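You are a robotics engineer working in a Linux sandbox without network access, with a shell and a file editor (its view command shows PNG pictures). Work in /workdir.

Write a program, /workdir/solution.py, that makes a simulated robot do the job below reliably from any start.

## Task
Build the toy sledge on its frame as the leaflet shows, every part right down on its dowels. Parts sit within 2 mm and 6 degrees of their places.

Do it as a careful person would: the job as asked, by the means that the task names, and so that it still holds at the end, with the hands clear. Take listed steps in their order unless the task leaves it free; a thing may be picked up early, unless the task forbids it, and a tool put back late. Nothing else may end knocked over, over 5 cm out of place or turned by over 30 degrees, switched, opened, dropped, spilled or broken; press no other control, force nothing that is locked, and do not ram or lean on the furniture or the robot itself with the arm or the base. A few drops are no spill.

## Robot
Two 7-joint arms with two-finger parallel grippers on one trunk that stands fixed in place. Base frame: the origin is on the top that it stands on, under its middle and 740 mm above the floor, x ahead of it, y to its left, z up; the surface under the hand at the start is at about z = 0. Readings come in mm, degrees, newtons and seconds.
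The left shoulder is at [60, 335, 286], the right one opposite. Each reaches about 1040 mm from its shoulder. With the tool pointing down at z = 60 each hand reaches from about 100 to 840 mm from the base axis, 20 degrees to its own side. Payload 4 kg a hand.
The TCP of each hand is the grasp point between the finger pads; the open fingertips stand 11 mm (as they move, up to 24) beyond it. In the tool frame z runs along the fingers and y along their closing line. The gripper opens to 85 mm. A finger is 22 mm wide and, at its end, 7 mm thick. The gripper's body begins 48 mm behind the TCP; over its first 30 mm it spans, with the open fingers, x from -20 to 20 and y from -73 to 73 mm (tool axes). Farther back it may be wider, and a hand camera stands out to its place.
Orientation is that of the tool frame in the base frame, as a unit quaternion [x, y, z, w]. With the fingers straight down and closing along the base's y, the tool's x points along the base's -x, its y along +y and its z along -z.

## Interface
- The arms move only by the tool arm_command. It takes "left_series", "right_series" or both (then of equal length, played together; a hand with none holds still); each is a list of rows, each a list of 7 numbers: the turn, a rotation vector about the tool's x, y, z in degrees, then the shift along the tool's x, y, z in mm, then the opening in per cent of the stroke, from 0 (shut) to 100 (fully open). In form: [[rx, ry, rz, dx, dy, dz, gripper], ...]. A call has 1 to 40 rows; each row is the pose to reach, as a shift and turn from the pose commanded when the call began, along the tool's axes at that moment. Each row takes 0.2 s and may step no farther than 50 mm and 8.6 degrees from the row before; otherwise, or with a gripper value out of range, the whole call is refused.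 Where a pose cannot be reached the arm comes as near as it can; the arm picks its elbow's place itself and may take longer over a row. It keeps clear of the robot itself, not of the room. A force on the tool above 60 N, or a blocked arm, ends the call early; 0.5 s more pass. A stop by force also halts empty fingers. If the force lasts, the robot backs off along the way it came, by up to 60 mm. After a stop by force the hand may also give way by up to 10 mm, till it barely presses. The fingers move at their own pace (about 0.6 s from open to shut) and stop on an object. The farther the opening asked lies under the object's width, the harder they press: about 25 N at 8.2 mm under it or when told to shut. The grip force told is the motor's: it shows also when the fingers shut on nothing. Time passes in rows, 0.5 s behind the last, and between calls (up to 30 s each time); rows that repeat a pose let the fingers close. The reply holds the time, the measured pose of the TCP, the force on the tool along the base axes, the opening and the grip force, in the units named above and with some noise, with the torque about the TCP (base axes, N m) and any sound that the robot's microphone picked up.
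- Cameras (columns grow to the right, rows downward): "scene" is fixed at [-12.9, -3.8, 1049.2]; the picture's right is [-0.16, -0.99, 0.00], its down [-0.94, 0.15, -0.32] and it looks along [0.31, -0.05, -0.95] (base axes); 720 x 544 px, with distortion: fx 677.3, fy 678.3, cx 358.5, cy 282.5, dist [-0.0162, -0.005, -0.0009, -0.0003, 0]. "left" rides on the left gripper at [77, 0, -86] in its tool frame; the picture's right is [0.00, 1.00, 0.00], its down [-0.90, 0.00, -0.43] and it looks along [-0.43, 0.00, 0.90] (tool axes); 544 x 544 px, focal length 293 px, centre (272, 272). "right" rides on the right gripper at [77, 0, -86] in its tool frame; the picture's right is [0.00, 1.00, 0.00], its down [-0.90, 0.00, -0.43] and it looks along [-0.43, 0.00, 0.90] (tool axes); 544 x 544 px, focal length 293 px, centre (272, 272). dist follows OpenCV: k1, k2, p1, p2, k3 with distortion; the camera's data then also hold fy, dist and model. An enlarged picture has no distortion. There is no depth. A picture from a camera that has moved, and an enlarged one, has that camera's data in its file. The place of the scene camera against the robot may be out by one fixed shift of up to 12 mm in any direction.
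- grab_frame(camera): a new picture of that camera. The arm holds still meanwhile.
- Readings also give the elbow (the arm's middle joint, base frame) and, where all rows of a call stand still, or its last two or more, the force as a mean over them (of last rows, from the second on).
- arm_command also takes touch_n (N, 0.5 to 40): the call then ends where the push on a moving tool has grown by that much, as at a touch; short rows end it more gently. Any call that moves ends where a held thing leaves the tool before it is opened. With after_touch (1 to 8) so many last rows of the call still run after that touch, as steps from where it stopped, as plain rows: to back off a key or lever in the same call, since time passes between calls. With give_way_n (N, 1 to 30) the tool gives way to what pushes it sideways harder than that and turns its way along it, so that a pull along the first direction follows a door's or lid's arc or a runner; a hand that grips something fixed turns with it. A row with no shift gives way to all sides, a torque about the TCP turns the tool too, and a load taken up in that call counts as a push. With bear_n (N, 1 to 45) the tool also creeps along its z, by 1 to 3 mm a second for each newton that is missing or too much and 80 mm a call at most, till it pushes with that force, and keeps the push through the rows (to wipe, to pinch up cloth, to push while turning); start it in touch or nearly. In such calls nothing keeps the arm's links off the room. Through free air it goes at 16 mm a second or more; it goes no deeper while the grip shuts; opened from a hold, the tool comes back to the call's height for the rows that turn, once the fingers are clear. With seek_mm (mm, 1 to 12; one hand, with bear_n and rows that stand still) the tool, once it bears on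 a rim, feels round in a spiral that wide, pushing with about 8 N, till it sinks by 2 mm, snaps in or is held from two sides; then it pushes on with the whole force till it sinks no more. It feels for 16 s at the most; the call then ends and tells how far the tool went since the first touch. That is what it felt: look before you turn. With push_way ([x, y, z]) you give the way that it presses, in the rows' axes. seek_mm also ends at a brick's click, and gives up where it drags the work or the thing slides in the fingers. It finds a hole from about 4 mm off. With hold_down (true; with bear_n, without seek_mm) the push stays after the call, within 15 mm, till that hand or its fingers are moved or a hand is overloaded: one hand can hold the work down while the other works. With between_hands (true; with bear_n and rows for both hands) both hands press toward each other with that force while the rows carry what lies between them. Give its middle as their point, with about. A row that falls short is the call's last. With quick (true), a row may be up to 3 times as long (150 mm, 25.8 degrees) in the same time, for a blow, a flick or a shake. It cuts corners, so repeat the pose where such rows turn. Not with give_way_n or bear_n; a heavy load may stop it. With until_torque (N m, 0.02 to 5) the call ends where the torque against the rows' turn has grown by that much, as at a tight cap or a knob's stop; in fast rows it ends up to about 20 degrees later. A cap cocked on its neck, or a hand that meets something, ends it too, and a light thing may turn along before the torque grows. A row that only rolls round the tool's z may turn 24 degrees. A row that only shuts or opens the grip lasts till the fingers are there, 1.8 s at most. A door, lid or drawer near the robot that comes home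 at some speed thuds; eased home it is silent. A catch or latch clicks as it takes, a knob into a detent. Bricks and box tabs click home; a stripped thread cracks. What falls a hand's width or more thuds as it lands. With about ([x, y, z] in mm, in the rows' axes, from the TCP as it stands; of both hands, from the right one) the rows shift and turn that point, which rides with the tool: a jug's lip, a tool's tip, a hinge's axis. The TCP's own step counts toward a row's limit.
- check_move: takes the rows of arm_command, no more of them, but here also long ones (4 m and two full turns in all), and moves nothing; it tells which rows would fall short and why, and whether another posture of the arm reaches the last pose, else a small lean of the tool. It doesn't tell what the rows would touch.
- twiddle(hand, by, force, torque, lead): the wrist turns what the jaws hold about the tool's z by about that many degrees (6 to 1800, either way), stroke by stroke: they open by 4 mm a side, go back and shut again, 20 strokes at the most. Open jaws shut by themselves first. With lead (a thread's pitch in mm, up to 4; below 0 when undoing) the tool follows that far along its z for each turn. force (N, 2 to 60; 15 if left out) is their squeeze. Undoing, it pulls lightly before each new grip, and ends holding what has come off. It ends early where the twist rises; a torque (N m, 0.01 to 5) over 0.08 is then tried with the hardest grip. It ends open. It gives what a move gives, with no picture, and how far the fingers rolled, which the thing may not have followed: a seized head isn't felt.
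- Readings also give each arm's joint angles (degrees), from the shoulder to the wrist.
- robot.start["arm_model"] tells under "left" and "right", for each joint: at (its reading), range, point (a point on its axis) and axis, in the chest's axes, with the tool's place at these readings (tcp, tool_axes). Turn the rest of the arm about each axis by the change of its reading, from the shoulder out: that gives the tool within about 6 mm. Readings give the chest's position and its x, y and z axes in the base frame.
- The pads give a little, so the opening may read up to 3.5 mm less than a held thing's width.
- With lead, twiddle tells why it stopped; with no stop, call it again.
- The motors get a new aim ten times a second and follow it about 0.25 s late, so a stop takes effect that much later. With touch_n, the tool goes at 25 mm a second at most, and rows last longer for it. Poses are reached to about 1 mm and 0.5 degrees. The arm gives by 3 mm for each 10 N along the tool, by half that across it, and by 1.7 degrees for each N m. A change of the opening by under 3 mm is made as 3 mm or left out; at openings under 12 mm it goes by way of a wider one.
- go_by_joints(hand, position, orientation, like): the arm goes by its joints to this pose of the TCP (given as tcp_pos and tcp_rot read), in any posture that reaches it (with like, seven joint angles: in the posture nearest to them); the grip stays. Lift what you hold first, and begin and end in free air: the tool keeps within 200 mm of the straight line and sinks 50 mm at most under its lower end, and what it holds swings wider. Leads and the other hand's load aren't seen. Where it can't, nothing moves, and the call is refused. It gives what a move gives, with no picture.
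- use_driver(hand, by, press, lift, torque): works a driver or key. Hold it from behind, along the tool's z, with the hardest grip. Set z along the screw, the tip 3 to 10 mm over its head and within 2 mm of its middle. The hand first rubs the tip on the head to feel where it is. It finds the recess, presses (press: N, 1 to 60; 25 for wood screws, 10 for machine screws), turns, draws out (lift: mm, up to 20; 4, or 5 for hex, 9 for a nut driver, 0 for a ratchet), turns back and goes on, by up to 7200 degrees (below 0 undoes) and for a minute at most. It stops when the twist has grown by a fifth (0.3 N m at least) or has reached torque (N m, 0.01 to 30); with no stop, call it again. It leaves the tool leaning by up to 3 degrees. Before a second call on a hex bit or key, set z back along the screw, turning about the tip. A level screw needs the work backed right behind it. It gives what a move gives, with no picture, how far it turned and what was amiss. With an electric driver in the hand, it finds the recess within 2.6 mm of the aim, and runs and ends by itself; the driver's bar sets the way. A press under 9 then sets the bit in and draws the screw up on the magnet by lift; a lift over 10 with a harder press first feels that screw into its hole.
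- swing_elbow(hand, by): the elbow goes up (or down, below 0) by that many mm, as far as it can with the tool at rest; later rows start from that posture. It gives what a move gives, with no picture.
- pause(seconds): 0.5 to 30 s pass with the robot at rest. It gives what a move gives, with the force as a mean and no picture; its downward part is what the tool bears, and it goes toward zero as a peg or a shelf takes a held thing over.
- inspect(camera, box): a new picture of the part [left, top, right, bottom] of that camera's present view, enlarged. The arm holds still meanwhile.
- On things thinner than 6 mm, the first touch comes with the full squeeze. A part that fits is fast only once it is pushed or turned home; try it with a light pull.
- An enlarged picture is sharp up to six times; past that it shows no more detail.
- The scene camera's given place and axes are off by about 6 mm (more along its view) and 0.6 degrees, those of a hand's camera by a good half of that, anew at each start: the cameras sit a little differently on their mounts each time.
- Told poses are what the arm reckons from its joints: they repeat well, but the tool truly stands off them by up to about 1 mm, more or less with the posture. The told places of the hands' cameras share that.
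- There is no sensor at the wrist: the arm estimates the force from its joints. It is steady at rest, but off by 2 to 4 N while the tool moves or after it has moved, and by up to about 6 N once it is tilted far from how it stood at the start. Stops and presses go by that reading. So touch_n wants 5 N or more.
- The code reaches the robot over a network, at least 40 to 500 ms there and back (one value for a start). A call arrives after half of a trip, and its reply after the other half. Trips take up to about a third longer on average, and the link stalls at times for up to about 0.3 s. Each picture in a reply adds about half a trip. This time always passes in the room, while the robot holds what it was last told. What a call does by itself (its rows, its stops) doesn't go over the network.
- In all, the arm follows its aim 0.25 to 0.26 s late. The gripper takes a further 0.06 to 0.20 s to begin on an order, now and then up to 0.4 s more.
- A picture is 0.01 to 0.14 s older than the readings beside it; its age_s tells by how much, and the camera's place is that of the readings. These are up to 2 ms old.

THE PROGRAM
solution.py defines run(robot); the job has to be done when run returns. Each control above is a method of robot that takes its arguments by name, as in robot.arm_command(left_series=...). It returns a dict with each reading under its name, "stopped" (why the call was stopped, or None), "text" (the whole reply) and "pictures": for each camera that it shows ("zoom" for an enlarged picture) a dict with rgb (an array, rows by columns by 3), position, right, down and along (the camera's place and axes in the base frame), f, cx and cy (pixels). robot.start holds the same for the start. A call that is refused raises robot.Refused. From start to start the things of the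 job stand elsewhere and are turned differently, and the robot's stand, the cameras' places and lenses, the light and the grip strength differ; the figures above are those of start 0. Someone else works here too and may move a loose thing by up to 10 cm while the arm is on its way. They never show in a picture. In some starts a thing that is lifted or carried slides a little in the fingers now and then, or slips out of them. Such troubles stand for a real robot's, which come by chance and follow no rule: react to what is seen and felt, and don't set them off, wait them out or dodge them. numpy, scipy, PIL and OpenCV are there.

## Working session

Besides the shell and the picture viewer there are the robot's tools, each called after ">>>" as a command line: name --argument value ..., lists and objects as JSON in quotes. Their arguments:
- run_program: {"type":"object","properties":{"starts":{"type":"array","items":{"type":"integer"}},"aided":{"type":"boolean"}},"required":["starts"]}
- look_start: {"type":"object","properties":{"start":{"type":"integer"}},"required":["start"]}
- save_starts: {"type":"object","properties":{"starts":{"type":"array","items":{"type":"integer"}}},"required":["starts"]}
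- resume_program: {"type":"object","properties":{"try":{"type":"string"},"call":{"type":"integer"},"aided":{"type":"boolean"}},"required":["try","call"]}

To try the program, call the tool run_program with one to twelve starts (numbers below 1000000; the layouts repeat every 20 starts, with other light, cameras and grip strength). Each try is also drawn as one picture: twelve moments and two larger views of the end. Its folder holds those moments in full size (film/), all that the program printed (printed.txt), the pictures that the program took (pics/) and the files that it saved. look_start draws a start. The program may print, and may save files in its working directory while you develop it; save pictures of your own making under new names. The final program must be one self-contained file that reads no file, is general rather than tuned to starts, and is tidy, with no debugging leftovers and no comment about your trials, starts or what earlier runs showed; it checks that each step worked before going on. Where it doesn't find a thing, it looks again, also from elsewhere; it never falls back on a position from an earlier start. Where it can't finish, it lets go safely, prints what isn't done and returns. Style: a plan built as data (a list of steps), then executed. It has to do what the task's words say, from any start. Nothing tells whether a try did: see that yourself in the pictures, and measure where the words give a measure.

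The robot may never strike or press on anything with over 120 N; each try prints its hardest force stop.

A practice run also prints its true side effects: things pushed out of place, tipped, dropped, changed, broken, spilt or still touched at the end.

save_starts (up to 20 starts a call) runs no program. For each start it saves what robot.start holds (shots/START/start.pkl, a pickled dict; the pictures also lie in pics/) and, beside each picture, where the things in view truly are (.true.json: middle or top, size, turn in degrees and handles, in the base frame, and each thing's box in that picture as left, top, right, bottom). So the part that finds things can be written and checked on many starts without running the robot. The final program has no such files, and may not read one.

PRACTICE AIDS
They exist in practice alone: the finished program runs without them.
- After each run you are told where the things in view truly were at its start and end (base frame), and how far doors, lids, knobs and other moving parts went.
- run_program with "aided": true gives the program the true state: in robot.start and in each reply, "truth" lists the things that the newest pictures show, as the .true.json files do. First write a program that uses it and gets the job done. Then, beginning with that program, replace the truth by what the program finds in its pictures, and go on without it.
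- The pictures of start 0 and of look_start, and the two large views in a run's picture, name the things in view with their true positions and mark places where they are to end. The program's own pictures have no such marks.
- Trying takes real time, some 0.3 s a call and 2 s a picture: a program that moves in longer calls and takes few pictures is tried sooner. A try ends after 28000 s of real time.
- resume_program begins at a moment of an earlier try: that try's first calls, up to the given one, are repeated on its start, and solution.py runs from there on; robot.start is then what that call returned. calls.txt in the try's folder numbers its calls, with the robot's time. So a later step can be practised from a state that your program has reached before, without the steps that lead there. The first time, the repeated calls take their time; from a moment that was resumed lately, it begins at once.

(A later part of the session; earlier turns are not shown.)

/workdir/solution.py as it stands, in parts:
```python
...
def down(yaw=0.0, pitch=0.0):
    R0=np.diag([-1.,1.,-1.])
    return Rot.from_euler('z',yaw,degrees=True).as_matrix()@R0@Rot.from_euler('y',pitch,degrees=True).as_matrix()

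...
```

>>> run_program --starts '[0]'

```text
start 0: the program ran to its end; ended at 79 s after 102 calls; force stops 0; side effects: none; picture: runs/004_start0/film.png
truly, at the start (base frame, mm): deck slat middle [337.0, 236.0, 14.0], turned -90.0 degrees; deck slat middle [279.0, 236.0, 14.0], turned -90.0 degrees; deck slat middle [422.0, 233.0, 14.0], turned -84.0 degrees; turned post middle [206.0, -238.0, 39.0], turned -18.0 degrees; turned post middle [306.0, -307.0, 39.0], turned 6.0 degrees; turned post middle [204.0, -406.0, 39.0], turned 139.0 degrees; turned post middle [293.0, -273.0, 39.0], turned 59.0 degrees; side rail middle [521.0, -294.0, 14.0], turned 78.0 degrees; side rail middle [382.0, -354.0, 14.0], turned 95.0 degrees; back rest middle [489.0, 201.0, 30.0], turned -54.0 degrees; glitter knob middle [333.0, -378.0, 19.0], turned 146.0 degrees; glitter knob middle [427.0, -327.0, 19.0], turned -172.0 degrees; sledge frame middle [414.0, -36.0, 45.0], turned -90.0 degrees; sledge kit board middle [364.0, -34.0, 9.0], turned -90.0 degrees; sledge leaflet middle [663.0, -51.0, 133.0], turned -89.0 degrees; red velvet cloth middle [348.0, -556.0, 20.0], its own corners [[416.0, -607.0, 2.0], [376.0, -515.0, 0.0], [349.0, -445.0, 0.0], [281.0, -546.0, 2.0]], 17% lying open
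truly, at the end (base frame, mm): deck slat middle [337.0, 236.0, 14.0], turned -90.0 degrees; deck slat middle [279.0, 236.0, 14.0], turned -90.0 degrees; deck slat middle [422.0, 233.0, 14.0], turned -84.0 degrees; turned post middle [206.0, -238.0, 39.0], turned -18.0 degrees; turned post middle [306.0, -307.0, 39.0], turned 6.0 degrees; turned post middle [204.0, -406.0, 39.0], turned 139.0 degrees; turned post middle [293.0, -273.0, 39.0], turned 59.0 degrees; side rail middle [521.0, -294.0, 14.0], turned 78.0 degrees; side rail middle [382.0, -354.0, 14.0], turned 95.0 degrees; back rest middle [489.0, 201.0, 30.0], turned -54.0 degrees; glitter knob middle [333.0, -378.0, 19.0], turned 146.0 degrees; glitter knob middle [427.0, -327.0, 19.0], turned -172.0 degrees; red velvet cloth middle [348.0, -556.0, 20.0], its own corners [[416.0, -607.0, 2.0], [376.0, -515.0, 0.0], [349.0, -445.0, 0.0], [281.0, -546.0, 2.0]], 17% lying open; sledge frame middle [414.0, -36.0, 45.0], turned -90.0 degrees; sledge kit board middle [364.0, -34.0, 9.0], turned -90.0 degrees; green t-shirt middle [383.0, 503.0, 32.0], its own corners (two of the hem, then the upper outer ends) [[378.0, 582.0, 1.0], [387.0, 510.0, 1.0], [285.0, 454.0, 1.0], [460.0, 558.0, 1.0]], the middle of its top edge [361.0, 419.0, 5.0], 20% lying open
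 'row 1 (row 1: joint 6, 7 at its end (1 is at the shoulder); short by 68.0 mm and 167.0 degrees; another posture of the arm reaches the last pose)'}
right [ 306. -252.  117.] [304.7, -317.8, 134.7] None [-35.5, 90.8, -133.0, 135.0, 57.8, 117.2, 175.2]
CHECK {'stopped': None, 'text': 'right hand would fall short: row 1 (row 1: joint 6, 7 at its end (1 is at the shoulder); short by 137.0 mm and 167.0 degrees; another posture of the arm reaches the last pose)', 'right hand would fall short': 'row 1 (row 1: joint 6, 7 at its end (1 is at the shoulder); short by 137.0 mm and 167.0 degrees; another posture of the arm reaches the last pose)'}
right [ 427. -272.   95.] [304.1, -317.4, 134.6] None [-35.3, 90.8, -133.1, 135.1, 57.7, 117.1, 175.4]
CHECK {'stopped': None, 'text': 'right hand would fall short: row 1 (row 1: joint 6, 7 at its end (1 is at the shoulder); short by 134.0 mm and 76.0 degrees; another posture of the arm reaches the last pose)', 'right hand would fall short': 'row 1 (row 1: joint 6, 7 at its end (1 is at the shoulder); short by 134.0 mm and 76.0 degrees; another posture of the arm reaches the last pose)'}
right [ 436. -327.  113.] [304.3, -316.4, 134.5] None [-35.1, 90.8, -133.0, 135.1, 57.8, 117.1, 175.3]
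CHECK {'stopped': None, 'text': 'right hand would fall short: row 1 (row 1: joint 6, 7 at its end (1 is at the shoulder); short by 144.0 mm and 30.0 degrees; another posture of the arm reaches the last pose)', 'right hand would fall short': 'row 1 (row 1: joint 6, 7 at its end (1 is at the shoulder); short by 144.0 mm and 30.0 degrees; another posture of the arm reaches the last pose)'}
right [ 427. -382.   95.] [304.3, -316.5, 134.5] None [-35.1, 90.8, -133.0, 135.1, 57.8, 117.1, 175.3]
CHECK {'stopped': None, 'text': 'right hand would fall short: row 1 (row 1: joint 4 at its end (1 is at the shoulder); short by 39.0 mm and 53.0 degrees; no clear posture reaches the last pose from here; it does with the tool turned by [-9.0, 11.0, -5.0] degrees about the base axes)', 'right hand would fall short': 'row 1 (row 1: joint 4 at its end (1 is at the shoulder); short by 39.0 mm and 53.0 degrees; no clear posture reaches the last pose from here; it does with the tool turned by [-9.0, 11.0, -5.0] degrees about the base axes)'}
right [ 372. -327.   95.] [318.5, -316.3, 125.8] stopped in row 5 (right hand): the arm was blocked (forearm on something outside); the commanded pose is now the measured one [-44.6, 87.2, -127.6, 138.4, 65.2, 106.0, 164.2]
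```

View /workdir/tmp/a.png

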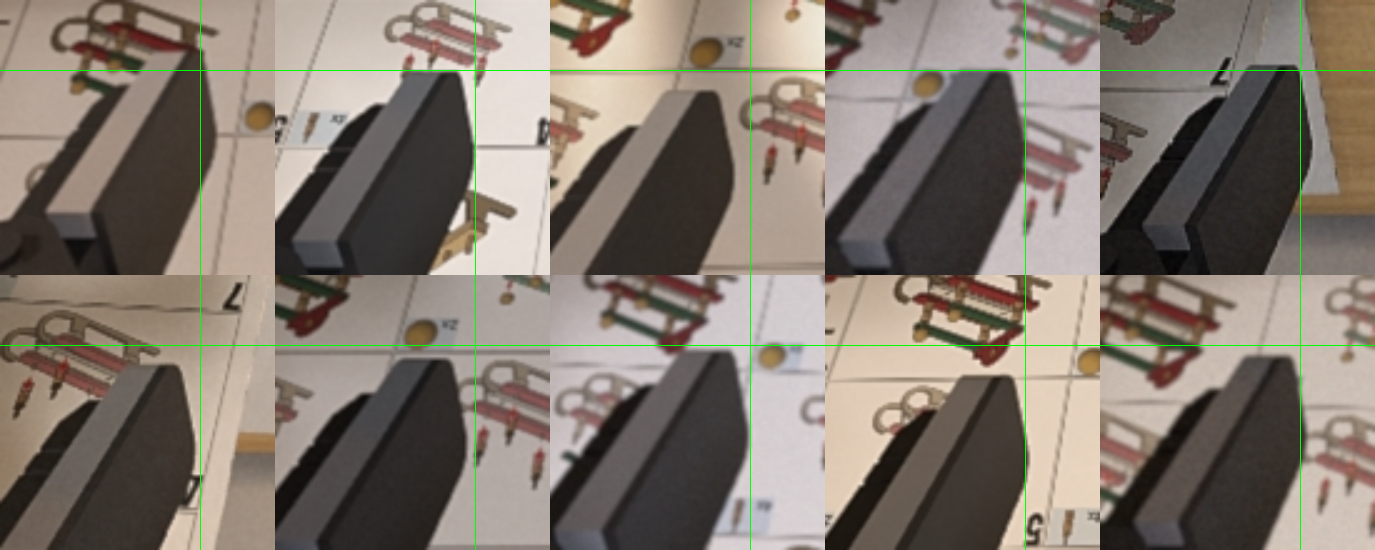

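```bash
cd /workdir; grep -v CHECK runs/004_start0/printed.txt | cut -c1-700; grep CHECK runs/004_start0/printed.txt | head -2| cut -c1-400; ls runs/004_start0
```

```text
right [ 400 -330  300] [399.4, -329.6, 299.5] None [-61.2, 27.5, -88.4, 100.7, 28.0, 79.7, 147.6]
left [400 130 300] [400.0, 130.1, 300.2] None [4.4, 15.6, -33.6, 92.5, 8.9, 74.6, 140.5]
left [392. -36. 177.] [391.2, -36.2, 176.7] None [28.7, 35.8, -31.2, 87.4, 20.0, 62.6, 115.5]
dict_keys(['stopped', 'text', '2.14 times; it has an f, cx and cy of its own', 'pictures']) 2.14 times; it has an f, cx and cy of its own 1.9158532619476318
left [343. -36. 156.] [342.8, -36.4, 155.5] None [59.6, 26.1, -10.2, 111.1, 43.5, 42.0, 79.0]
left [399. -51. 177.] [398.9, -51.4, 177.6] None [39.7, 34.7, -14.0, 84.1, 8.9, 62.4, 79.4]
left [414.  -4. 175.] [414.4, -3.8, 174.0] None [16.7, 26.3, -17.9, 107.3, -22.7, 36.1, 75.6]
left [414. -66. 195.] [413.7, -67.0, 194.5] None [48.8, 35.4, 1.3, 77.9, -1.0, 66.9, 42.6]
left [422. -44. 178.] [421.3, -43.4, 178.9] None [53.3, 31.6, 11.6, 88.9, -7.6, 55.2, 5.4]
left [436. -36. 177.] [436.8, -36.4, 175.8] None [58.2, 36.5, 24.0, 82.4, -15.6, 64.1, -31.7]
left [429. -21. 177.] [428.8, -20.3, 176.9] None [65.1, 36.8, 36.4, 85.6, -22.8, 65.4, -69.4]
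left [414. -14. 177.] [414.4, -14.3, 176.9] None [72.1, 37.6, 47.1, 89.3, -29.6, 66.4, -108.7]
left [414. -68. 175.] [414.3, -67.7, 174.4] None [74.4, 57.6, 48.9, 55.4, -19.9, 95.6, -126.2]
left [382. -36. 175.] [382.0, -35.5, 174.7] None [88.3, 28.2, 36.4, 107.7, 8.4, 35.3, -63.1]
left [ 414. -123.  169.] [413.2, -118.7, 169.1] None [59.4, 58.9, 4.8, 40.0, 8.3, 100.5, 29.5]
left [400 200 230] [398.6, 200.2, 230.9] None [4.4, 13.4, -19.9, 107.2, 5.2, 60.0, 108.6]
left [462. 181. 119.] [461.4, 181.3, 118.5] None [21.6, 27.8, -11.6, 113.3, 32.4, 38.2, 86.9]
left [494. 194. 125.] [495.0, 194.2, 124.2] None [18.3, 31.8, 1.8, 100.0, -1.4, 48.3, 38.1]
left [496. 206. 125.] [496.2, 205.6, 125.0] None [32.9, 32.7, 25.3, 101.3, -17.4, 49.8, -36.2]
left [463. 182. 120.] [462.5, 183.0, 119.2] None [69.8, 33.4, 46.7, 119.2, -2.1, 26.0, -64.4]
left [305. 236. 104.] [364.0, 216.6, 108.7] None [78.4, 22.5, 51.1, 145.2, 9.5, 2.0, -55.1]
left [349. 224. 127.] [350.1, 222.7, 127.5] None [8.9, 17.5, -13.5, 126.0, 6.5, 37.1, 17.9]
left [337. 218. 127.] [337.1, 218.9, 126.2] None [1.1, 18.1, -25.1, 127.4, 12.6, 37.1, 54.5]
left [392. 236. 114.] [392.3, 236.0, 114.2] None [11.1, 33.6, -1.2, 103.6, -4.0, 62.1, -9.9]
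left [400 300 300] [400.4, 299.6, 300.2] None [-9.4, 6.4, -15.9, 101.4, 1.9, 72.4, 83.3]
right [ 338. -307.  130.] [337.7, -307.2, 129.5] None [-36.8, 48.8, -65.2, 109.2, 32.7, 75.9, 135.5]
right [ 306. -316.  135.] [306.9, -316.5, 134.8] None [-45.3, 74.8, -115.8, 134.3, 60.9, 96.6, 175.7]
right [ 306. -362.  117.] [306.0, -322.4, 134.7] stopped in row 2 (right hand): the arm was blocked (forearm on something outside); the commanded pose is now the measured one [-43.2, 84.7, -125.6, 134.8, 60.2, 107.3, 171.7]
right [ 315. -307.  135.] [306.6, -319.2, 134.4] None [-35.8, 91.1, -133.1, 134.7, 58.1, 117.5, 175.5]
right [ 368. -307.  112.] [305.4, -319.1, 134.8] None [-35.7, 90.9, -133.0, 134.9, 57.9, 117.3, 175.1]
right [ 306. -252.  117.] [304.7, -317.8, 134.7] None [-35.5, 90.8, -133.0, 135.0, 57.8, 117.2, 175.2]
right [ 427. -272.   95.] [304.1, -317.4, 134.6] None [-35.3, 90.8, -133.1, 135.1, 57.7, 117.1, 175.4]
right [ 436. -327.  113.] [304.3, -316.4, 134.5] None [-35.1, 90.8, -133.0, 135.1, 57.8, 117.1, 175.3]
right [ 427. -382.   95.] [304.3, -316.5, 134.5] None [-35.1, 90.8, -133.0, 135.1, 57.8, 117.1, 175.3]
right [ 372. -327.   95.] [318.5, -316.3, 125.8] stopped in row 5 (right hand): the arm was blocked (forearm on something outside); the commanded pose is now the measured one [-44.6, 87.2, -127.6, 138.4, 65.2, 106.0, 164.2]
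CHECK {'stopped': None, 'text': 'every row is in reach', 'every row is in reach': ''}
CHECK {'stopped': None, 'text': 'every row is in reach', 'every row is in reach': ''}
calls.txt
film
film.png
log.pkl
pics
printed.txt
solution.py
```

```bash
cd /workdir; python3 -c "
import cv2, numpy as np, pickle
L=pickle.load(open('runs/004_start0/log.pkl','rb'))
print([(i,l['tag']) for i,l in enumerate(L)])
ims=[l['pic']['rgb'][:,:,::-1] for l in L]
a=[ims[i] for i in (1,3,7,10,12,14)]
cv2.imwrite('tmp/a.png',np.vstack([np.hstack(a[i:i+3]) for i in (0,3)]))
"
```

```text
[(0, 'frame'), (1, 'frame'), (2, 'frame'), (3, 'frame'), (4, 'frame'), (5, 'frame'), (6, 'frame'), (7, 'frame'), (8, 'frame'), (9, 'frame'), (10, 'frame'), (11, 'frame'), (12, 'rest'), (13, 'rest'), (14, 'rest'), (15, 'rest'), (16, 'slat'), (17, 'slat'), (18, 'slat'), (19, 'slat'), (20, 'post'), (21, 'post'), (22, 'post'), (23, 'post'), (24, 'post'), (25, 'post'), (26, 'knob'), (27, 'rail'), (28, 'knob'), (29, 'rail'), (30, 'knob'), (31, 'rail'), (32, 'knob'), (33, 'rail')]
```

View /workdir/tmp/a.png

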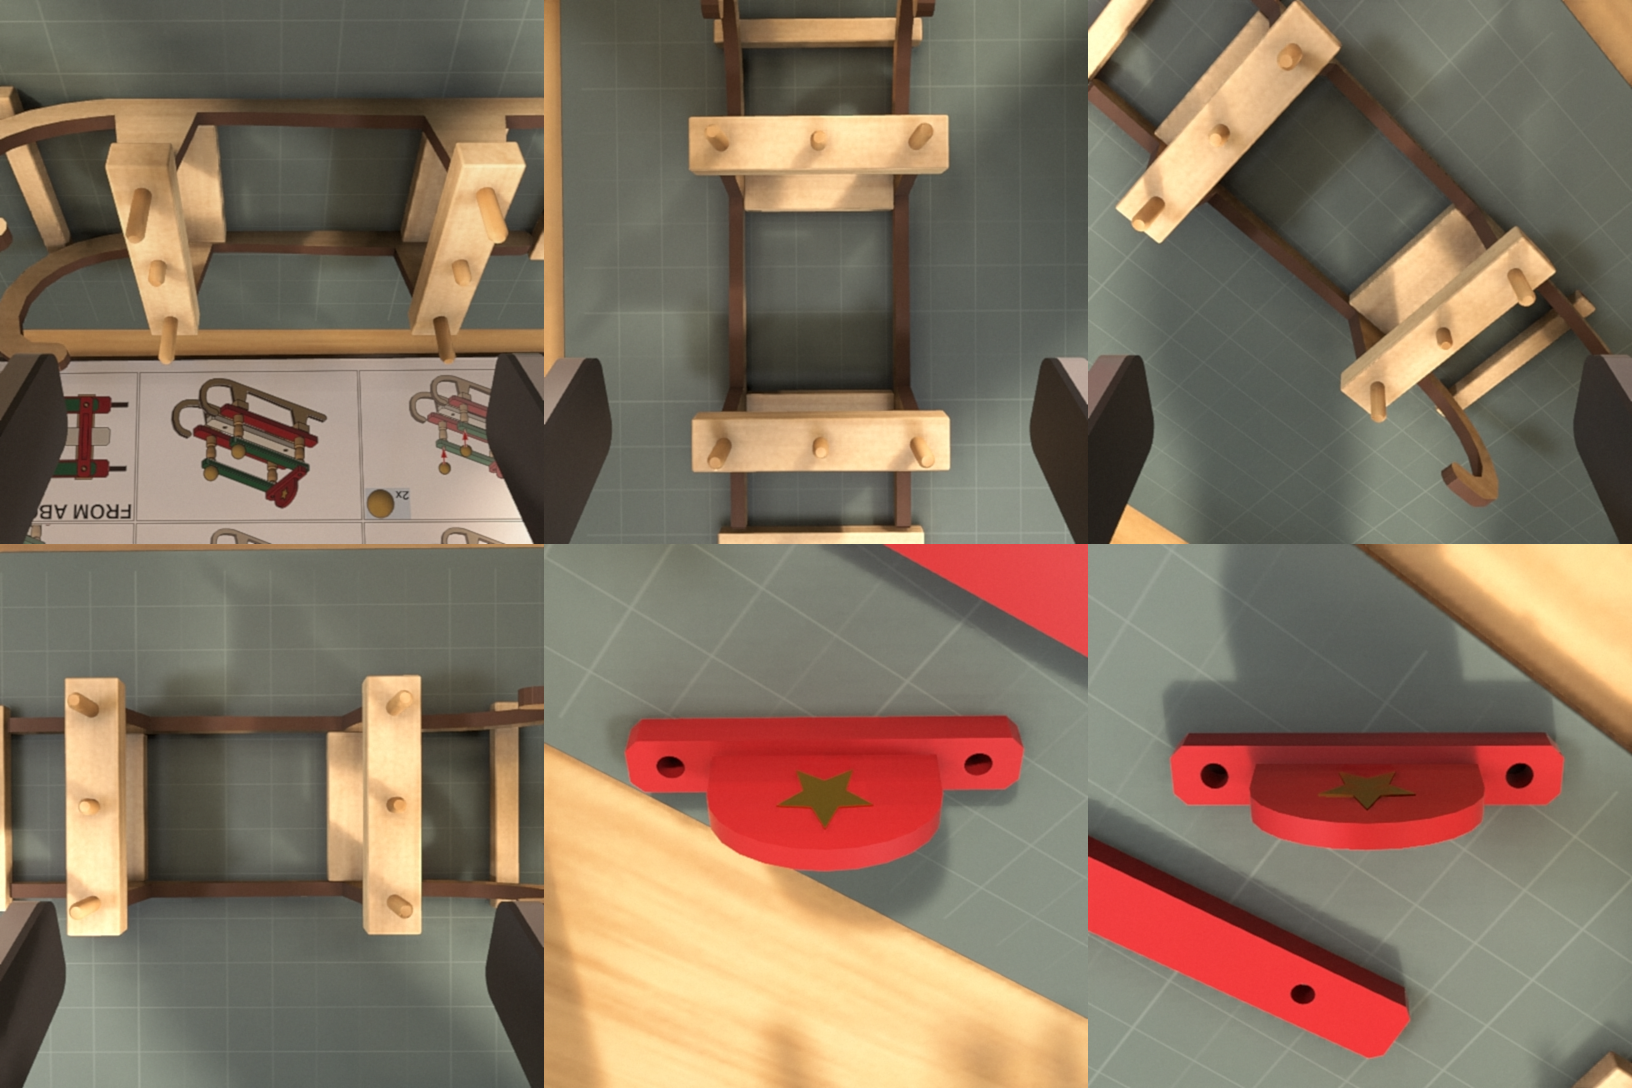

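```bash
mkdir -p /workdir/src; cd /workdir; cat > src/a_base.py <<'EOF'
"""Builds the toy sledge on its frame, part by part, in the order of the leaflet.

Every part is found in the hand cameras' pictures, measured by fitting its known shape to the
edges seen, taken, measured again in the fingers, set on its dowels, pressed home and checked.
Lengths are in mm and angles in degrees; a pose is a 4 x 4 matrix in the base frame.
"""
import itertools
from dataclasses import dataclass, field

import cv2
import numpy as np
from scipy import ndimage
from scipy.spatial import ConvexHull
from scipy.spatial.transform import Rotation

# ----------------------------------------------------------------------------------------------
# Poses
# ----------------------------------------------------------------------------------------------

X, Y, Z = np.eye(3)


def unit(v):
    v = np.asarray(v, float)
    return v / np.maximum(np.linalg.norm(v, axis=-1, keepdims=True), 1e-12)


def turn(axis, degrees):
    """The rotation matrix for so many degrees about an axis."""
    return Rotation.from_rotvec(unit(axis) * np.radians(degrees)).as_matrix()


def pose_of(position=(0, 0, 0), rotation=np.eye(3)):
    pose = np.eye(4)
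    pose[:3, :3] = rotation
    pose[:3, 3] = position
    return pose


def inverse(pose):
    return pose_of(-pose[:3, :3].T @ pose[:3, 3], pose[:3, :3].T)


def carry(pose, points):
    """The points, given in a pose's own axes, in the axes that the pose is given in."""
    return np.asarray(points, float) @ pose[:3, :3].T + pose[:3, 3]


def shifted(pose, shift):
    return pose_of(pose[:3, 3] + shift, pose[:3, :3])


def nudged(pose, step):
    """The pose turned about its origin by step[:3] (radians) and shifted by step[3:]."""
    return pose_of(pose[:3, 3] + step[3:], Rotation.from_rotvec(step[:3]).as_matrix() @ pose[:3, :3])


def step_between(start, end):
    """The step that nudges start to end."""
    spin = Rotation.from_matrix(end[:3, :3] @ start[:3, :3].T).as_rotvec()
    return np.r_[spin, end[:3, 3] - start[:3, 3]]


def gap_between(start, end):
    """How far two poses are apart: (mm, degrees)."""
    step = step_between(start, end)
    return np.linalg.norm(step[3:]), np.degrees(np.linalg.norm(step[:3]))


def angle_between(a, b):
    return np.degrees(np.arccos(np.clip(unit(a) @ unit(b), -1, 1)))


def swing(a, b):
    """The smallest rotation that takes direction a to direction b."""
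    axis = np.cross(a, b)
    if np.linalg.norm(axis) < 1e-9:
        axis = np.cross(a, X if abs(unit(a)[0]) < 0.9 else Y)
    return turn(axis, angle_between(a, b))


def heading(direction):
    return np.degrees(np.arctan2(direction[1], direction[0]))


def pointing_down(yaw, pitch=0.0):
    """Tool axes with the fingers down. At yaw 0 the camera is on the robot's side; a positive
    pitch leans the hand toward its camera, so that at 25 degrees that looks straight down."""
    return turn(Z, yaw) @ np.diag([-1.0, 1.0, -1.0]) @ turn(Y, pitch)

EOF
cat > src/b_shapes.py <<'EOF'

# ----------------------------------------------------------------------------------------------
# Shapes: unions of convex solids, with the edges that a camera can see of them
# ----------------------------------------------------------------------------------------------

class Solid:
    """The convex hull of some points."""

    def __init__(self, points):
        self.points = np.asarray(points, float)
        self.hull = ConvexHull(self.points)
        self.planes = np.unique(np.round(self.hull.equations, 6), axis=0)
        self.centre = (self.points.min(0) + self.points.max(0)) / 2
        self.radius = np.linalg.norm(self.points - self.centre, axis=1).max()

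    def distance(self, points):
        """A lower bound of the points' distances from the solid; below zero inside it."""
        return (points @ self.planes[:, :3].T + self.planes[:, 3]).max(axis=1)

    def hides(self, eye, points):
        """Which of the points the solid hides from the eye."""
        rays = points - eye
        lengths = np.linalg.norm(rays, axis=1)
        rays = rays / lengths[:, None]
        hidden = np.zeros(len(points), bool)
        near = np.linalg.norm(np.cross(rays, self.centre - eye), axis=1) < self.radius
        if near.any():
            outside = self.planes[:, :3] @ eye + self.planes[:, 3] + 0.06
            rates = rays[near] @ self.planes[:, :3].T
            rates[np.abs(rates) < 1e-9] = 1e-9
            crossing = -outside / rates
            enters = np.where(rates < 0, crossing, 0).max(axis=1)
            leaves = np.where(rates > 0, crossing, np.inf).min(axis=1)
            hidden[near] = enters < np.minimum(leaves, lengths[near] - 0.2)
        return hidden

    def edges(self):
        """Every edge as (one end, other end, one face's normal, other face's normal)."""
        normals = self.hull.equations[:, :3]
        for i, (corners, neighbours) in enumerate(zip(self.hull.simplices, self.hull.neighbors)):
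            for k, j in enumerate(neighbours):
                if j > i and normals[i] @ normals[j] < 0.99999:
                    yield (*self.points[np.delete(corners, k)], normals[i], normals[j])


def box(xs, ys, zs):
    return Solid(list(itertools.product(xs, ys, zs)))


def ring(radius, z, centre=(0, 0), sides=32):
    angles = np.arange(sides) * 2 * np.pi / sides
    return np.c_[centre[0] + radius * np.cos(angles), centre[1] + radius * np.sin(angles), np.full(sides, z)]


def turned(profile, centre=(0, 0), sides=32):
    """A solid of revolution about z from its (radius, height) profile."""
    return Solid(np.vstack([ring(radius, z, centre, sides) for radius, z in profile]))


class Shape:
    """A rigid thing: its solids, and its holes as (centre, outward normal along z, radius)."""

    def __init__(self, solids, holes=(), spacing=2.0):
        self.solids = solids
        edges = [edge for solid in solids for edge in solid.edges()]
        hole_edges = []
        for centre, normal, radius in holes:
            rim = ring(radius, centre[2], centre, 24)
            hole_edges += [(a, b, normal, normal) for a, b in zip(rim, np.roll(rim, 1, axis=0))]
        rows = []
        for index, (a, b, one, other) in enumerate(edges + hole_edges):
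            length = np.linalg.norm(b - a)
            count = int(np.ceil(length / spacing))
            for share in (np.arange(count) + 0.5) / count:
                rows.append(np.r_[a + share * (b - a), unit(b - a), one, other, length / count, index >= len(edges)])
        rows = np.array(rows)
        self.points, self.tangents, self.normals, self.other_normals = np.split(rows[:, :12], 4, axis=1)
        self.lengths, self.on_hole = rows[:, 12], rows[:, 13] > 0
        self.sharp = (self.normals * self.other_normals).sum(axis=1) < 0.75
        self.corners = np.vstack([solid.points for solid in solids])
        self.centre = (self.corners.min(0) + self.corners.max(0)) / 2
        self.radius = np.linalg.norm(self.corners - self.centre, axis=1).max()

    def seen_from(self, eye):
        """Indices of the edge points seen from the eye, and whether each is on an outline."""
        rays = eye - self.points
        front = (rays * self.normals).sum(axis=1) > 0
        other_front = (rays * self.other_normals).sum(axis=1) > 0
        outline = (front != other_front) | (self.on_hole & front)
        index = np.flatnonzero(outline | (self.sharp & front & other_front))
        for solid in self.solids:
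            index = index[~solid.hides(eye, self.points[index])]
        return index, outline[index]

EOF
cat > src/d_fit.py <<'EOF'

# ----------------------------------------------------------------------------------------------
# Pictures, and fitting a shape to the edges in them
# ----------------------------------------------------------------------------------------------

class View:
    """A picture, its camera's pose, and the (solid, pose) pairs of the hand in front of it."""

    def __init__(self, picture, camera, hand=()):
        self.rgb = np.asarray(picture["rgb"])
        self.focal, self.middle = picture["f"], np.array([picture["cx"], picture["cy"]]) - 0.5
        self.camera, self.hand = camera, list(hand)
        self.size = np.array(self.rgb.shape[1::-1])
        self._gradients = {}

    @property
    def eye(self):
        return self.camera[:3, 3]

    def project(self, points):
        """Pixels and depths of the points."""
        local = (points - self.eye) @ self.camera[:3, :3]
        depth = np.maximum(local[..., 2], 1e-3)
        return local[..., :2] / depth[..., None] * self.focal + self.middle, depth

    def inside(self, pixels, margin=3):
        return ((pixels >= margin) & (pixels <= self.size - 1 - margin)).all(axis=-1)

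    def on_level(self, pixels, height):
        """Where the pixels' rays meet a level plane."""
        pixels = np.asarray(pixels, float)
        rays = np.concatenate([(pixels - self.middle) / self.focal, np.ones_like(pixels[..., :1])], axis=-1)
        rays = rays @ self.camera[:3, :3].T
        return self.eye + rays * (height - self.eye[2]) / np.minimum(rays[..., 2:], -1e-3)

    def shows(self, points, blockers=()):
        """Which points are in the picture and hidden by neither the hand nor the blockers."""
        seen = self.inside(self.project(points)[0])
        for solid, pose in self.hand + list(blockers):
            back = inverse(pose)
            seen[seen] = ~solid.hides(carry(back, self.eye), carry(back, points[seen]))
        return seen

    def gradients(self, blur):
        """Per colour, the brightness gradients along columns and rows, and their noise level."""
        if blur not in self._gradients:
            smooth = cv2.GaussianBlur(self.rgb.astype(np.float32), (0, 0), blur)
            pair = [cv2.Scharr(smooth, cv2.CV_32F, *order) / 32 for order in ((1, 0), (0, 1))]
            noise = np.percentile(np.linalg.norm(pair[0][::3, ::3], axis=2), 45)
            self._gradients[blur] = pair[0], pair[1], max(float(noise), 0.15)
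        return self._gradients[blur]


def sample(image, pixels):
    """The image's values at a two-dimensional array of pixels."""
    return cv2.remap(image, pixels.astype(np.float32), None, cv2.INTER_LINEAR, borderMode=cv2.BORDER_CONSTANT)


class EdgeMatches:
    """A shape's visible edge points in one view, each with the picture's edges across it."""

    def __init__(self, shape, pose, view, blockers, reach):
        self.view = view
        index, outline = shape.seen_from(carry(inverse(pose), view.eye))
        seen = view.shows(carry(pose, shape.points[index]), blockers)
        index, self.outline = index[seen], outline[seen]
        self.local, self.on_hole = shape.points[index], shape.on_hole[index]
        self.count = len(index)
        if self.count == 0:
            return
        points = carry(pose, self.local)
        self.pixels, depth = view.project(points)
        self.scale = view.focal / np.median(depth)
        along = (view.project(points + 0.1 * shape.tangents[index] @ pose[:3, :3].T)[0] - self.pixels) / 0.1
        self.extent = np.linalg.norm(along, axis=1) / self.scale * shape.lengths[index]
        along = unit(along)
        self.across = np.c_[-along[:, 1], along[:, 0]]

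        span = int(np.ceil(reach * self.scale)) + 2
        steps = np.arange(-span, span + 1.0)
        by_column, by_row, noise = view.gradients(1.5 if self.scale > 6 else 1.0)
        line = self.pixels[:, None] + steps[:, None] * self.across[:, None]
        sides = [line + side * max(1.0, 0.3 * self.scale) * along[:, None] for side in (-1, 0, 1)]
        gx, gy = (sum(sample(image, side) for side in sides) / 3 for image in (by_column, by_row))
        strength = np.linalg.norm(gx * self.across[:, :1, None] + gy * self.across[:, 1:, None], axis=2)
        skew = np.linalg.norm(gx * along[:, :1, None] + gy * along[:, 1:, None], axis=2)
        before, here, after = strength[:, :-2], strength[:, 1:-1], strength[:, 2:]
        peak = (here >= before) & (here > after) & (here > 2.5 * noise) & (here > 1.4 * skew[:, 1:-1])
        self.offsets = steps[1:-1] + 0.5 * (before - after) / np.minimum(before - 2 * here + after, -1e-6) * peak
        self.merits = peak * here / (here + 10 * noise)

    def residuals(self, pose, spread):
        """For each point, the distance in mm to its likeliest edge, and a weight."""
        moved = ((self.view.project(carry(pose, self.local))[0] - self.pixels) * self.across).sum(axis=1)
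        misses = (self.offsets - moved[:, None]) / self.scale
        spread = max(spread, 0.6 / self.scale)
        likely = self.merits * np.exp(-0.5 * (misses / spread) ** 2)
        best = np.arange(self.count), likely.argmax(axis=1)
        return misses[best], likely[best] * self.extent * np.where(self.on_hole, 2.0, 1.0)

    def jacobian(self, pose, pivot):
        """How the points move across their edges, in mm, as the shape is nudged about a pivot."""
        points = carry(pose, self.local)
        axes = self.view.camera[:3, :3]
        local = (points - self.view.eye) @ axes
        slope = (self.across * local[:, :2]).sum(axis=1) / local[:, 2]
        by_shift = np.c_[self.across, -slope] * (self.view.focal / self.scale / local[:, 2:]) @ axes.T
        return np.c_[np.cross(points - pivot, by_shift), by_shift]

    def support(self, pose, tolerance):
        """The length of outline that an edge confirms, and the whole length in view."""
        misses, weights = self.residuals(pose, tolerance)
        good = (np.abs(misses) < max(tolerance, 1.0 / self.scale)) & (weights > 0)
        return self.extent[good & self.outline].sum(), self.extent[self.outline].sum()


@dataclass
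class Fit:
    pose: np.ndarray
    quality: float = 0.0  # share of the visible outline that lies on edges
    seen: float = 0.0  # length of the visible outline


EDGE_SCATTER = 0.35  # mm, of the edge found along one mm of outline


def stiffness(degrees, mm):
    """The information matrix of a guess that is good to so many degrees and mm, by axis."""
    return np.diag(np.r_[np.radians(degrees * np.ones(3)), mm * np.ones(3)] ** -2.0)


def fit_shape(shape, guess, views, trust, blockers=(), reach=3.0, start=None):
    """Fits the shape's pose to the views, from a guess that is trusted as the matrix says."""
    pose = guess if start is None else start
    spreads = [reach / 1.5]
    while spreads[-1] > 0.3:
        spreads.append(spreads[-1] / 2)
    for spread in spreads:
        matches = [EdgeMatches(shape, pose, view, blockers, 3 * spread) for view in views]
        matches = [match for match in matches if match.count]
        if not matches:
            return Fit(pose)
        for _ in range(5):
            normal, right = trust.copy(), trust @ step_between(pose, guess)
            for match in matches:
                misses, weights = match.residuals(pose, spread)
                rows = match.jacobian(pose, pose[:3, 3])
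                weighted = rows.T * weights / max(EDGE_SCATTER, spread) ** 2
                normal += weighted @ rows
                right += weighted @ misses
            pose = nudged(pose, np.linalg.solve(normal, right))
    good, seen = np.sum([match.support(pose, 0.35) for match in matches], axis=0)
    return Fit(pose, good / max(seen, 1e-6), seen)

EOF
cat > dev.py <<'EOF'
import glob, pickle, sys
import numpy as np
np.set_printoptions(precision=2,suppress=True,linewidth=200)
def load(upto='z'):
    return ''.join(open(f).read() for f in sorted(glob.glob('/workdir/src/*.py')) if f.split('/')[-1][0]<=upto)
EXTRA='''
def told(p): return pose_of(p['position'], Rotation.from_matrix(np.c_[p['right'],p['down'],p['along']]).as_matrix())
def draw(view, items, blockers=(), up=1):
    im=np.ascontiguousarray(view.rgb[:,:,::-1]).copy()
    if up!=1: im=cv2.resize(im,None,fx=up,fy=up,interpolation=cv2.INTER_CUBIC)
    for shape,pose in items:
        m=EdgeMatches(shape,pose,view,blockers,1.0)
        if not m.count: continue
        r,w=m.residuals(pose,0.35)
        for p,rr,ww,o in zip(m.pixels,r,w,m.outline):
            ok=ww>0 and abs(rr)<max(0.35,1/m.scale)
            c=(0,255,0) if ok else ((255,0,255) if o else (255,160,0))
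            cv2.circle(im,tuple(np.round(((p+0.5)*up-0.5)*16).astype(int)),12,c,-1,cv2.LINE_AA,4)
    return im
def sheet(ims,path,cols=3,size=None):
    ims=[cv2.resize(i,(size,size)) if size else i for i in ims]
    ims=ims+[ims[0]*0]*(-len(ims)%cols)
    cv2.imwrite(path,np.vstack([np.hstack(ims[i:i+cols]) for i in range(0,len(ims),cols)]))
'''
def into(g,upto='z'):
    g.setdefault('__name__','__main__')
    exec(compile(load(upto)+EXTRA,'src','exec'),g)
EOF
cat > t1.py <<'EOF'
import dev,pickle; dev.into(globals())
L=pickle.load(open('runs/004_start0/log.pkl','rb'))
V=[View(l['pic'],told(l['pic'])) for l in L]
# rough triangulation of hand-picked pixels
def tri(obs):
    A=np.zeros((3,3));b=np.zeros(3)
    for i,px in obs:
        v=V[i]; d=unit(v.on_level(np.array(px,float),0)-v.eye); M=np.eye(3)-np.outer(d,d); A+=M;b+=M@v.eye
    return np.linalg.solve(A,b)
for name,obs in dict(tipFrontNear=[(1,(135,236)),(3,(926-544,129)),(7,(1378-1088,415)),(10,(405,911-544))],
   midFront=[(1,(155,279)),(3,(818-544,139)),(7,(1445-1088,341)),(10,(398,804-544))],
   midRear=[(1,(462,279)),(3,(821-544,450)),(7,(1217-1088,135)),(10,(87,806-544))]).items():
    print(name,tri(obs))
print(V[10].on_level(np.array([[66,679-544],[118,679-544],[68,935-544],[420,677-544],[422,933-544]]),49))
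EOF
python3 t1.py
```

```text
tipFrontNear [378.61 -79.95  69.85]
midFront [415.46 -80.02  57.36]
midRear [415.04  33.49  57.18]
[[465.81  43.45  49.  ]
 [465.69  23.69  49.  ]
 [368.64  43.25  49.  ]
 [465.79 -90.56  49.  ]
 [369.02 -91.03  49.  ]]
```

```bash
cd /workdir; cat > bundle.py <<'EOF'
def bundle(make, params, fields, pose, pics, X0=np.eye(4), fitX=True, trust=None, blockers=(), spreads=(2,1,0.6,0.35,0.25,0.2,0.2), perview=(0.02,0.1), hands=None):
    """make(params)->shape; fields(params, local pts)->dict name->(N,3)"""
    params=dict(params); Xc=X0.copy(); nv=len(pics); D=[np.eye(4)]*nv
    for sp in spreads:
        shape=make(params)
        views=[View(p,told(p)@Xc@D[i]) for i,p in enumerate(pics)]
        ms=[EdgeMatches(shape,pose,v,blockers,3*sp) for v in views]
        names=list(fields(params,ms[0].local).keys()); n=12+len(names)+6*nv
        for it in range(4):
            H=np.zeros((n,n)); g=np.zeros(n)
            H[:6,:6]=stiffness(20,50) if trust is None else trust
            H[6:12,6:12]=stiffness(2,10) if fitX else stiffness(1e-5,1e-5)
            for k in range(len(names)): H[12+k,12+k]=1/4.
            for i,m in enumerate(ms):
                o=12+len(names)+6*i
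                H[o:o+6,o:o+6]+=stiffness(*perview); g[o:o+6]-=stiffness(*perview)@step_between(np.eye(4),D[i])
                if not m.count: continue
                m.view.camera=told(pics[i])@Xc@D[i]
                r,w=m.residuals(pose,sp); J=np.zeros((m.count,n))
                J[:,:6]=m.jacobian(pose,pose[:3,3])
                Jc=-m.jacobian(pose,m.view.eye); A=m.view.camera[:3,:3]
                J[:,6:9]=Jc[:,:3]@A; J[:,9:12]=Jc[:,3:]@A; J[:,o:o+6]=J[:,6:12]
                f=fields(params,m.local); m.f=f
                for k,nm in enumerate(names): J[:,12+k]=((f[nm]@pose[:3,:3].T)*J[:,3:6]).sum(1)
                W=J.T*w/max(0.2,sp)**2; H+=W@J; g+=W@r
            s=np.linalg.solve(H,g)
            pose=nudged(pose,s[:6]); Xc=Xc@nudged(np.eye(4),s[6:12])
            D=[D[i]@nudged(np.eye(4),s[12+len(names)+6*i:][:6]) for i in range(nv)]
            for k,nm in enumerate(names):
                params[nm]+=s[12+k]
                for m in ms:
                    if m.count: m.local=m.local+m.f[nm]*s[12+k]
    sd=np.sqrt(np.diag(np.linalg.inv(H)))
    print({nm:(round(float(params[nm]),2),round(float(sd[12+k]),2)) for k,nm in enumerate(names)})
    print('pose',pose[:3,3],Rotation.from_matrix(pose[:3,:3]).as_euler('xyz',True),'X',Xc[:3,3],Rotation.from_matrix(Xc[:3,:3]).as_rotvec(True), 'sdX',sd[9:12],np.degrees(sd[6:9]))
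    print('D',np.array([np.r_[Rotation.from_matrix(d[:3,:3]).as_rotvec(True),d[:3,3]] for d in D]).std(0))
    views=[View(p,told(p)@Xc@D[i]) for i,p in enumerate(pics)]
    return params,pose,Xc,views
def col(mask,v): return np.asarray(mask,float)[:,None]*np.asarray(v,float)
EOF
cat > t1.py <<'EOF'
import dev,pickle; dev.into(globals()); exec(open('bundle.py').read())
L=pickle.load(open('runs/004_start0/log.pkl','rb'))
def make(p):
    s=[]
    for sx in (-1,1):
        x=sx*p['sx']
        s.append(box((x-p['bw'],x+p['bw']),(-p['bl'],p['bl']),(-p['bh'],0)))
        for y,h in ((-p['sy'],p['h']),(0,p['hm']),(p['sy'],p['h'])):
            s.append(turned([(p['r'],0),(p['r'],h-p['c']),(p['rt'],h)],(x,y)))
    return Shape(s,spacing=1.0)
def fields(p,P):
    sx=np.sign(P[:,0]); cy=np.round(P[:,1]/p['sy'])*p['sy']; rad=np.c_[P[:,0]-sx*p['sx'],P[:,1]-cy,0*cy]
    d=(np.linalg.norm(rad,axis=1)<4)&(P[:,2]>-0.1); b=~d; mid=np.abs(cy)<1; h=np.where(mid,p['hm'],p['h'])
    top=np.clip((P[:,2]-(h-p['c']))/p['c'],0,1)
    return dict(sx=col(sx,X),sy=col(d*np.sign(cy),Y),bw=col(b*rad[:,0]/p['bw'],X),bl=col(b*P[:,1]/p['bl'],Y),bh=col(b*P[:,2]/p['bh'],Z),
      h=col(d*~mid*(P[:,2]>2),Z),hm=col(d*mid*(P[:,2]>2),Z),r=unit(rad)*(d*(1-top))[:,None],rt=unit(rad)*(d*top)[:,None],c=col(-1*d*(P[:,2]>2)*(1-top),Z))
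p0=dict(sx=56,sy=37,bw=10,bl=48,bh=10,h=19,hm=8,r=3,rt=1.8,c=2.5)
pics=[l['pic'] for l in L[:12]]
p,pose,Xc,views=bundle(make,p0,fields,pose_of([415,-23,50],turn(Z,-90)),pics,spreads=(4,3,2,1,0.6,0.35,0.25,0.2,0.2))
pickle.dump(Xc,open('tmp/Xl.pkl','wb'))
sheet([draw(views[i],[(make(p),pose)]) for i in (1,3,7,10)],'tmp/a.png',2)
EOF
time python3 t1.py
```

```text
{'sx': (55.92, 0.27), 'sy': (35.97, 0.18), 'bw': (9.86, 0.05), 'bl': (47.77, 0.23), 'bh': (11.36, 0.06), 'h': (20.25, 0.1), 'hm': (9.2, 0.06), 'r': (2.96, 0.02), 'rt': (1.82, 0.01), 'c': (1.68, 0.05)}
pose [413.35 -22.38  57.72] [  0.     0.04 -89.84] X [-1.31  3.05 -3.32] [-0.29 -0.01 -0.06] sdX [0.11 0.09 1.19] [0.01 0.03 0.05]
D [0.01 0.01 0.01 0.06 0.06 0.08]
real	0m14.515s
user	0m18.230s
sys	0m0.694s
```

View /workdir/tmp/a.png

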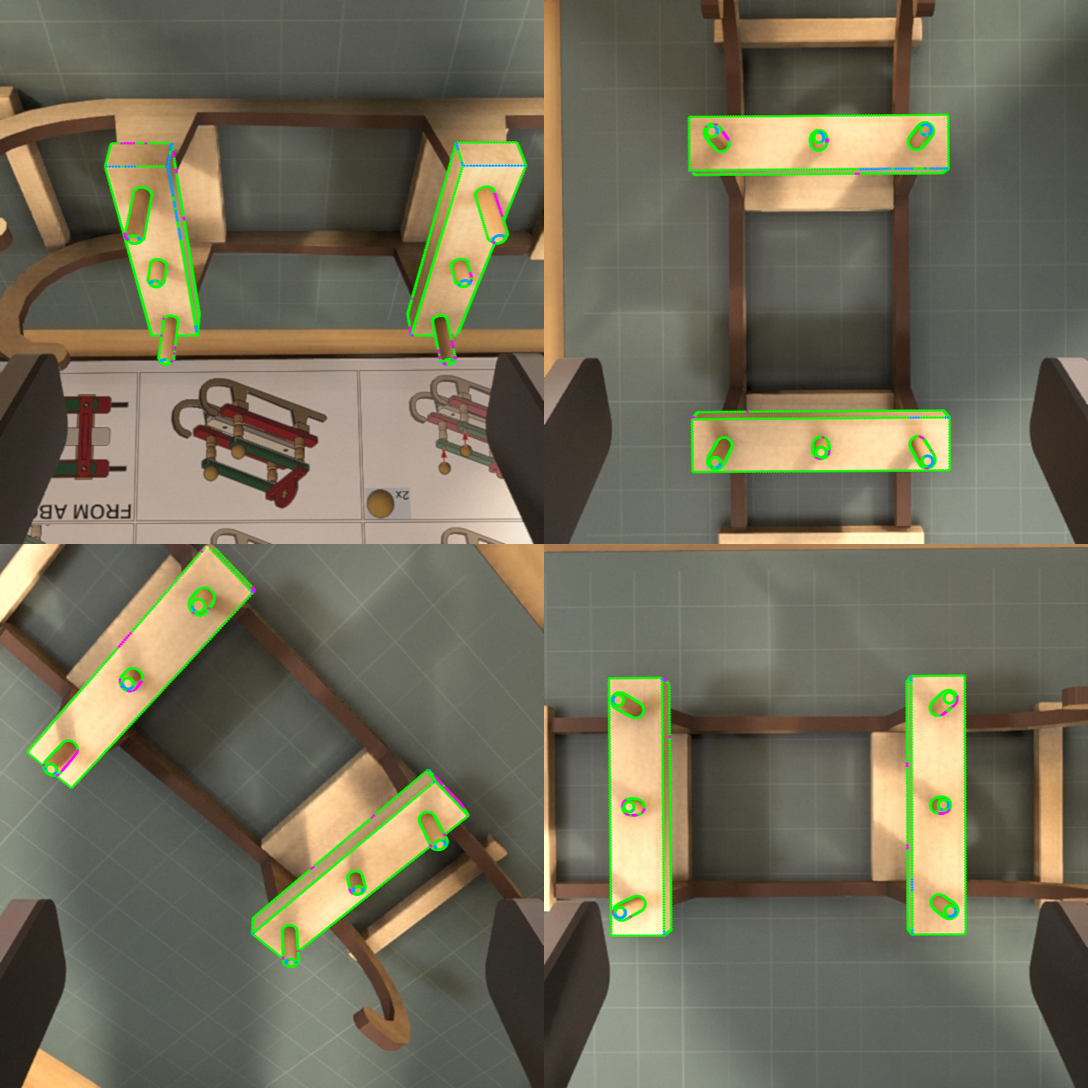

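```bash
cd /workdir; cat > t1.py <<'EOF'
import dev,pickle; dev.into(globals()); exec(open('bundle.py').read())
L=pickle.load(open('runs/004_start0/log.pkl','rb')); Xl=pickle.load(open('tmp/Xl.pkl','rb'))
def barsolid(p):
    l,w,c=p['l'],p['w'],p['c']
    return Solid([(sx*x,sy*y,z) for sx in(-1,1) for sy in(-1,1) for x,y in((l,w-c),(l-c,w)) for z in(-p['h'],p['h'])])
def holes(p): return [((sx*p['s'],0,sz*p['h']),sz*Z,p['r']) for sx in(-1,1) for sz in(-1,1)]
def make(p): return Shape([barsolid(p)],holes(p),spacing=1.0)
def fields(p,P):
    sx=np.sign(P[:,0]); rad=np.c_[P[:,0]-sx*p['s'],P[:,1],0*sx]; base=P[:,2]<p['h']+0.01; ho=(np.linalg.norm(rad,axis=1)<4.2)&base
    o=base&~ho
    if 'pw' in p: o&=~((np.abs(P[:,0])<p['pw']+1)&(np.abs(P[:,1])<p['pt']+1))
    ch=o&(np.abs(P[:,0])<p['l']-0.02)&(np.abs(P[:,1])<p['w']-0.02)
    f=dict(l=col(o*P[:,0]/p['l'],X),w=col(o*P[:,1]/p['w'],Y),h=col(base*P[:,2]/p['h'],Z),s=col(ho*sx,X),r=unit(rad)*ho[:,None],c=col(-1*ch*sx,X))
    if 'pw' in p:
        pl=~o&~ho; zz=np.clip((P[:,2]-p['p0'])/(p['ph']-p['p0']),0,1)
        f.update(pw=col(pl*P[:,0]/p['pw'],X),pt=col(pl*P[:,1]/p['pt'],Y),ph=col(pl*zz,Z),p0=col(pl*(1-zz)*(P[:,2]>p['p0']),Z))
    return f
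p,pose,Xc,views=bundle(make,dict(l=85,w=10,h=4.5,s=56,r=3.3,c=3),fields,pose_of([337,236,13.5],turn(Z,-90)),[l['pic'] for l in L[16:20]],Xl,False)
ims=[draw(views[i],[(make(p),pose)]) for i in (1,)]
def make2(p):
    a=np.linspace(0,np.pi,13)
    prof=[(p['pw']*np.cos(t),p['p0']+(p['ph']-p['p0'])*np.sin(t)) for t in a]+[(p['pw'],p['h']),(-p['pw'],p['h'])]
    return Shape([barsolid(p),Solid([(x,y,z) for x,z in prof for y in(-p['pt'],p['pt'])])],holes(p),spacing=1.0)
p,pose,Xc,views=bundle(make2,dict(l=46,w=7.5,h=4.5,s=36,r=3.3,c=2.5,pw=26,pt=3,ph=36.5,p0=18),fields,pose_of([489,201,13.5],turn(Z,-54)),[l['pic'] for l in L[12:16]],Xl,False)
ims+=[draw(views[i],[(make2(p),pose)]) for i in (0,1)]
p,pose,Xc,views=bundle(make,dict(l=70,w=7.5,h=4.5,s=56,r=3.3,c=2.5),fields,pose_of([382,-354,13.5],turn(Z,95)),[L[i]['pic'] for i in (27,29,31,33)],np.eye(4),False,spreads=(4,3,2,1,.5,.3,.2,.2))
ims+=[draw(views[i],[(make(p),pose)]) for i in (0,)]
ims+=[L[i]['pic']['rgb'][:,:,::-1] for i in (22,25)]
sheet(ims,'tmp/a.png',3)
EOF
time python3 t1.py
```

```text
{'l': (85.05, 0.08), 'w': (10.15, 0.01), 'h': (4.22, 0.02), 's': (55.93, 0.05), 'r': (3.09, 0.01), 'c': (3.11, 0.04)}
pose [336.35 237.59  14.62] [ -0.37   0.04 -89.88] X [-1.31  3.05 -3.32] [-0.29 -0.01 -0.06] sdX [0. 0. 0.] [0. 0. 0.]
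D [0.01 0.01 0.01 0.04 0.02 0.09]
{'l': (45.99, 0.04), 'w': (7.58, 0.01), 'h': (4.43, 0.02), 's': (35.96, 0.03), 'r': (3.23, 0.01), 'c': (3.04, 0.04), 'pw': (25.99, 0.04), 'pt': (3.03, 0.01), 'ph': (36.35, 0.05), 'p0': (18.29, 0.15)}
pose [488.14 202.75  14.5 ] [ -0.01   0.03 -53.45] X [-1.31  3.05 -3.32] [-0.29 -0.01 -0.06] sdX [0. 0. 0.] [0. 0. 0.]
D [0.01 0.   0.   0.03 0.09 0.04]
{'l': (69.33, 0.36), 'w': (7.53, 0.05), 'h': (0.01, 0.02), 's': (55.5, 0.28), 'r': (3.21, 0.02), 'c': (2.94, 0.06)}
pose [ 377.79 -353.78   21.9 ] [ 0.92 -0.11 94.93] X [-0.  0. -0.] [-0. -0. -0.] sdX [0. 0. 0.] [0. 0. 0.]
D [0.04 0.01 0.   0.07 0.2  0.18]
real	0m7.061s
user	0m8.886s
sys	0m0.589s
```

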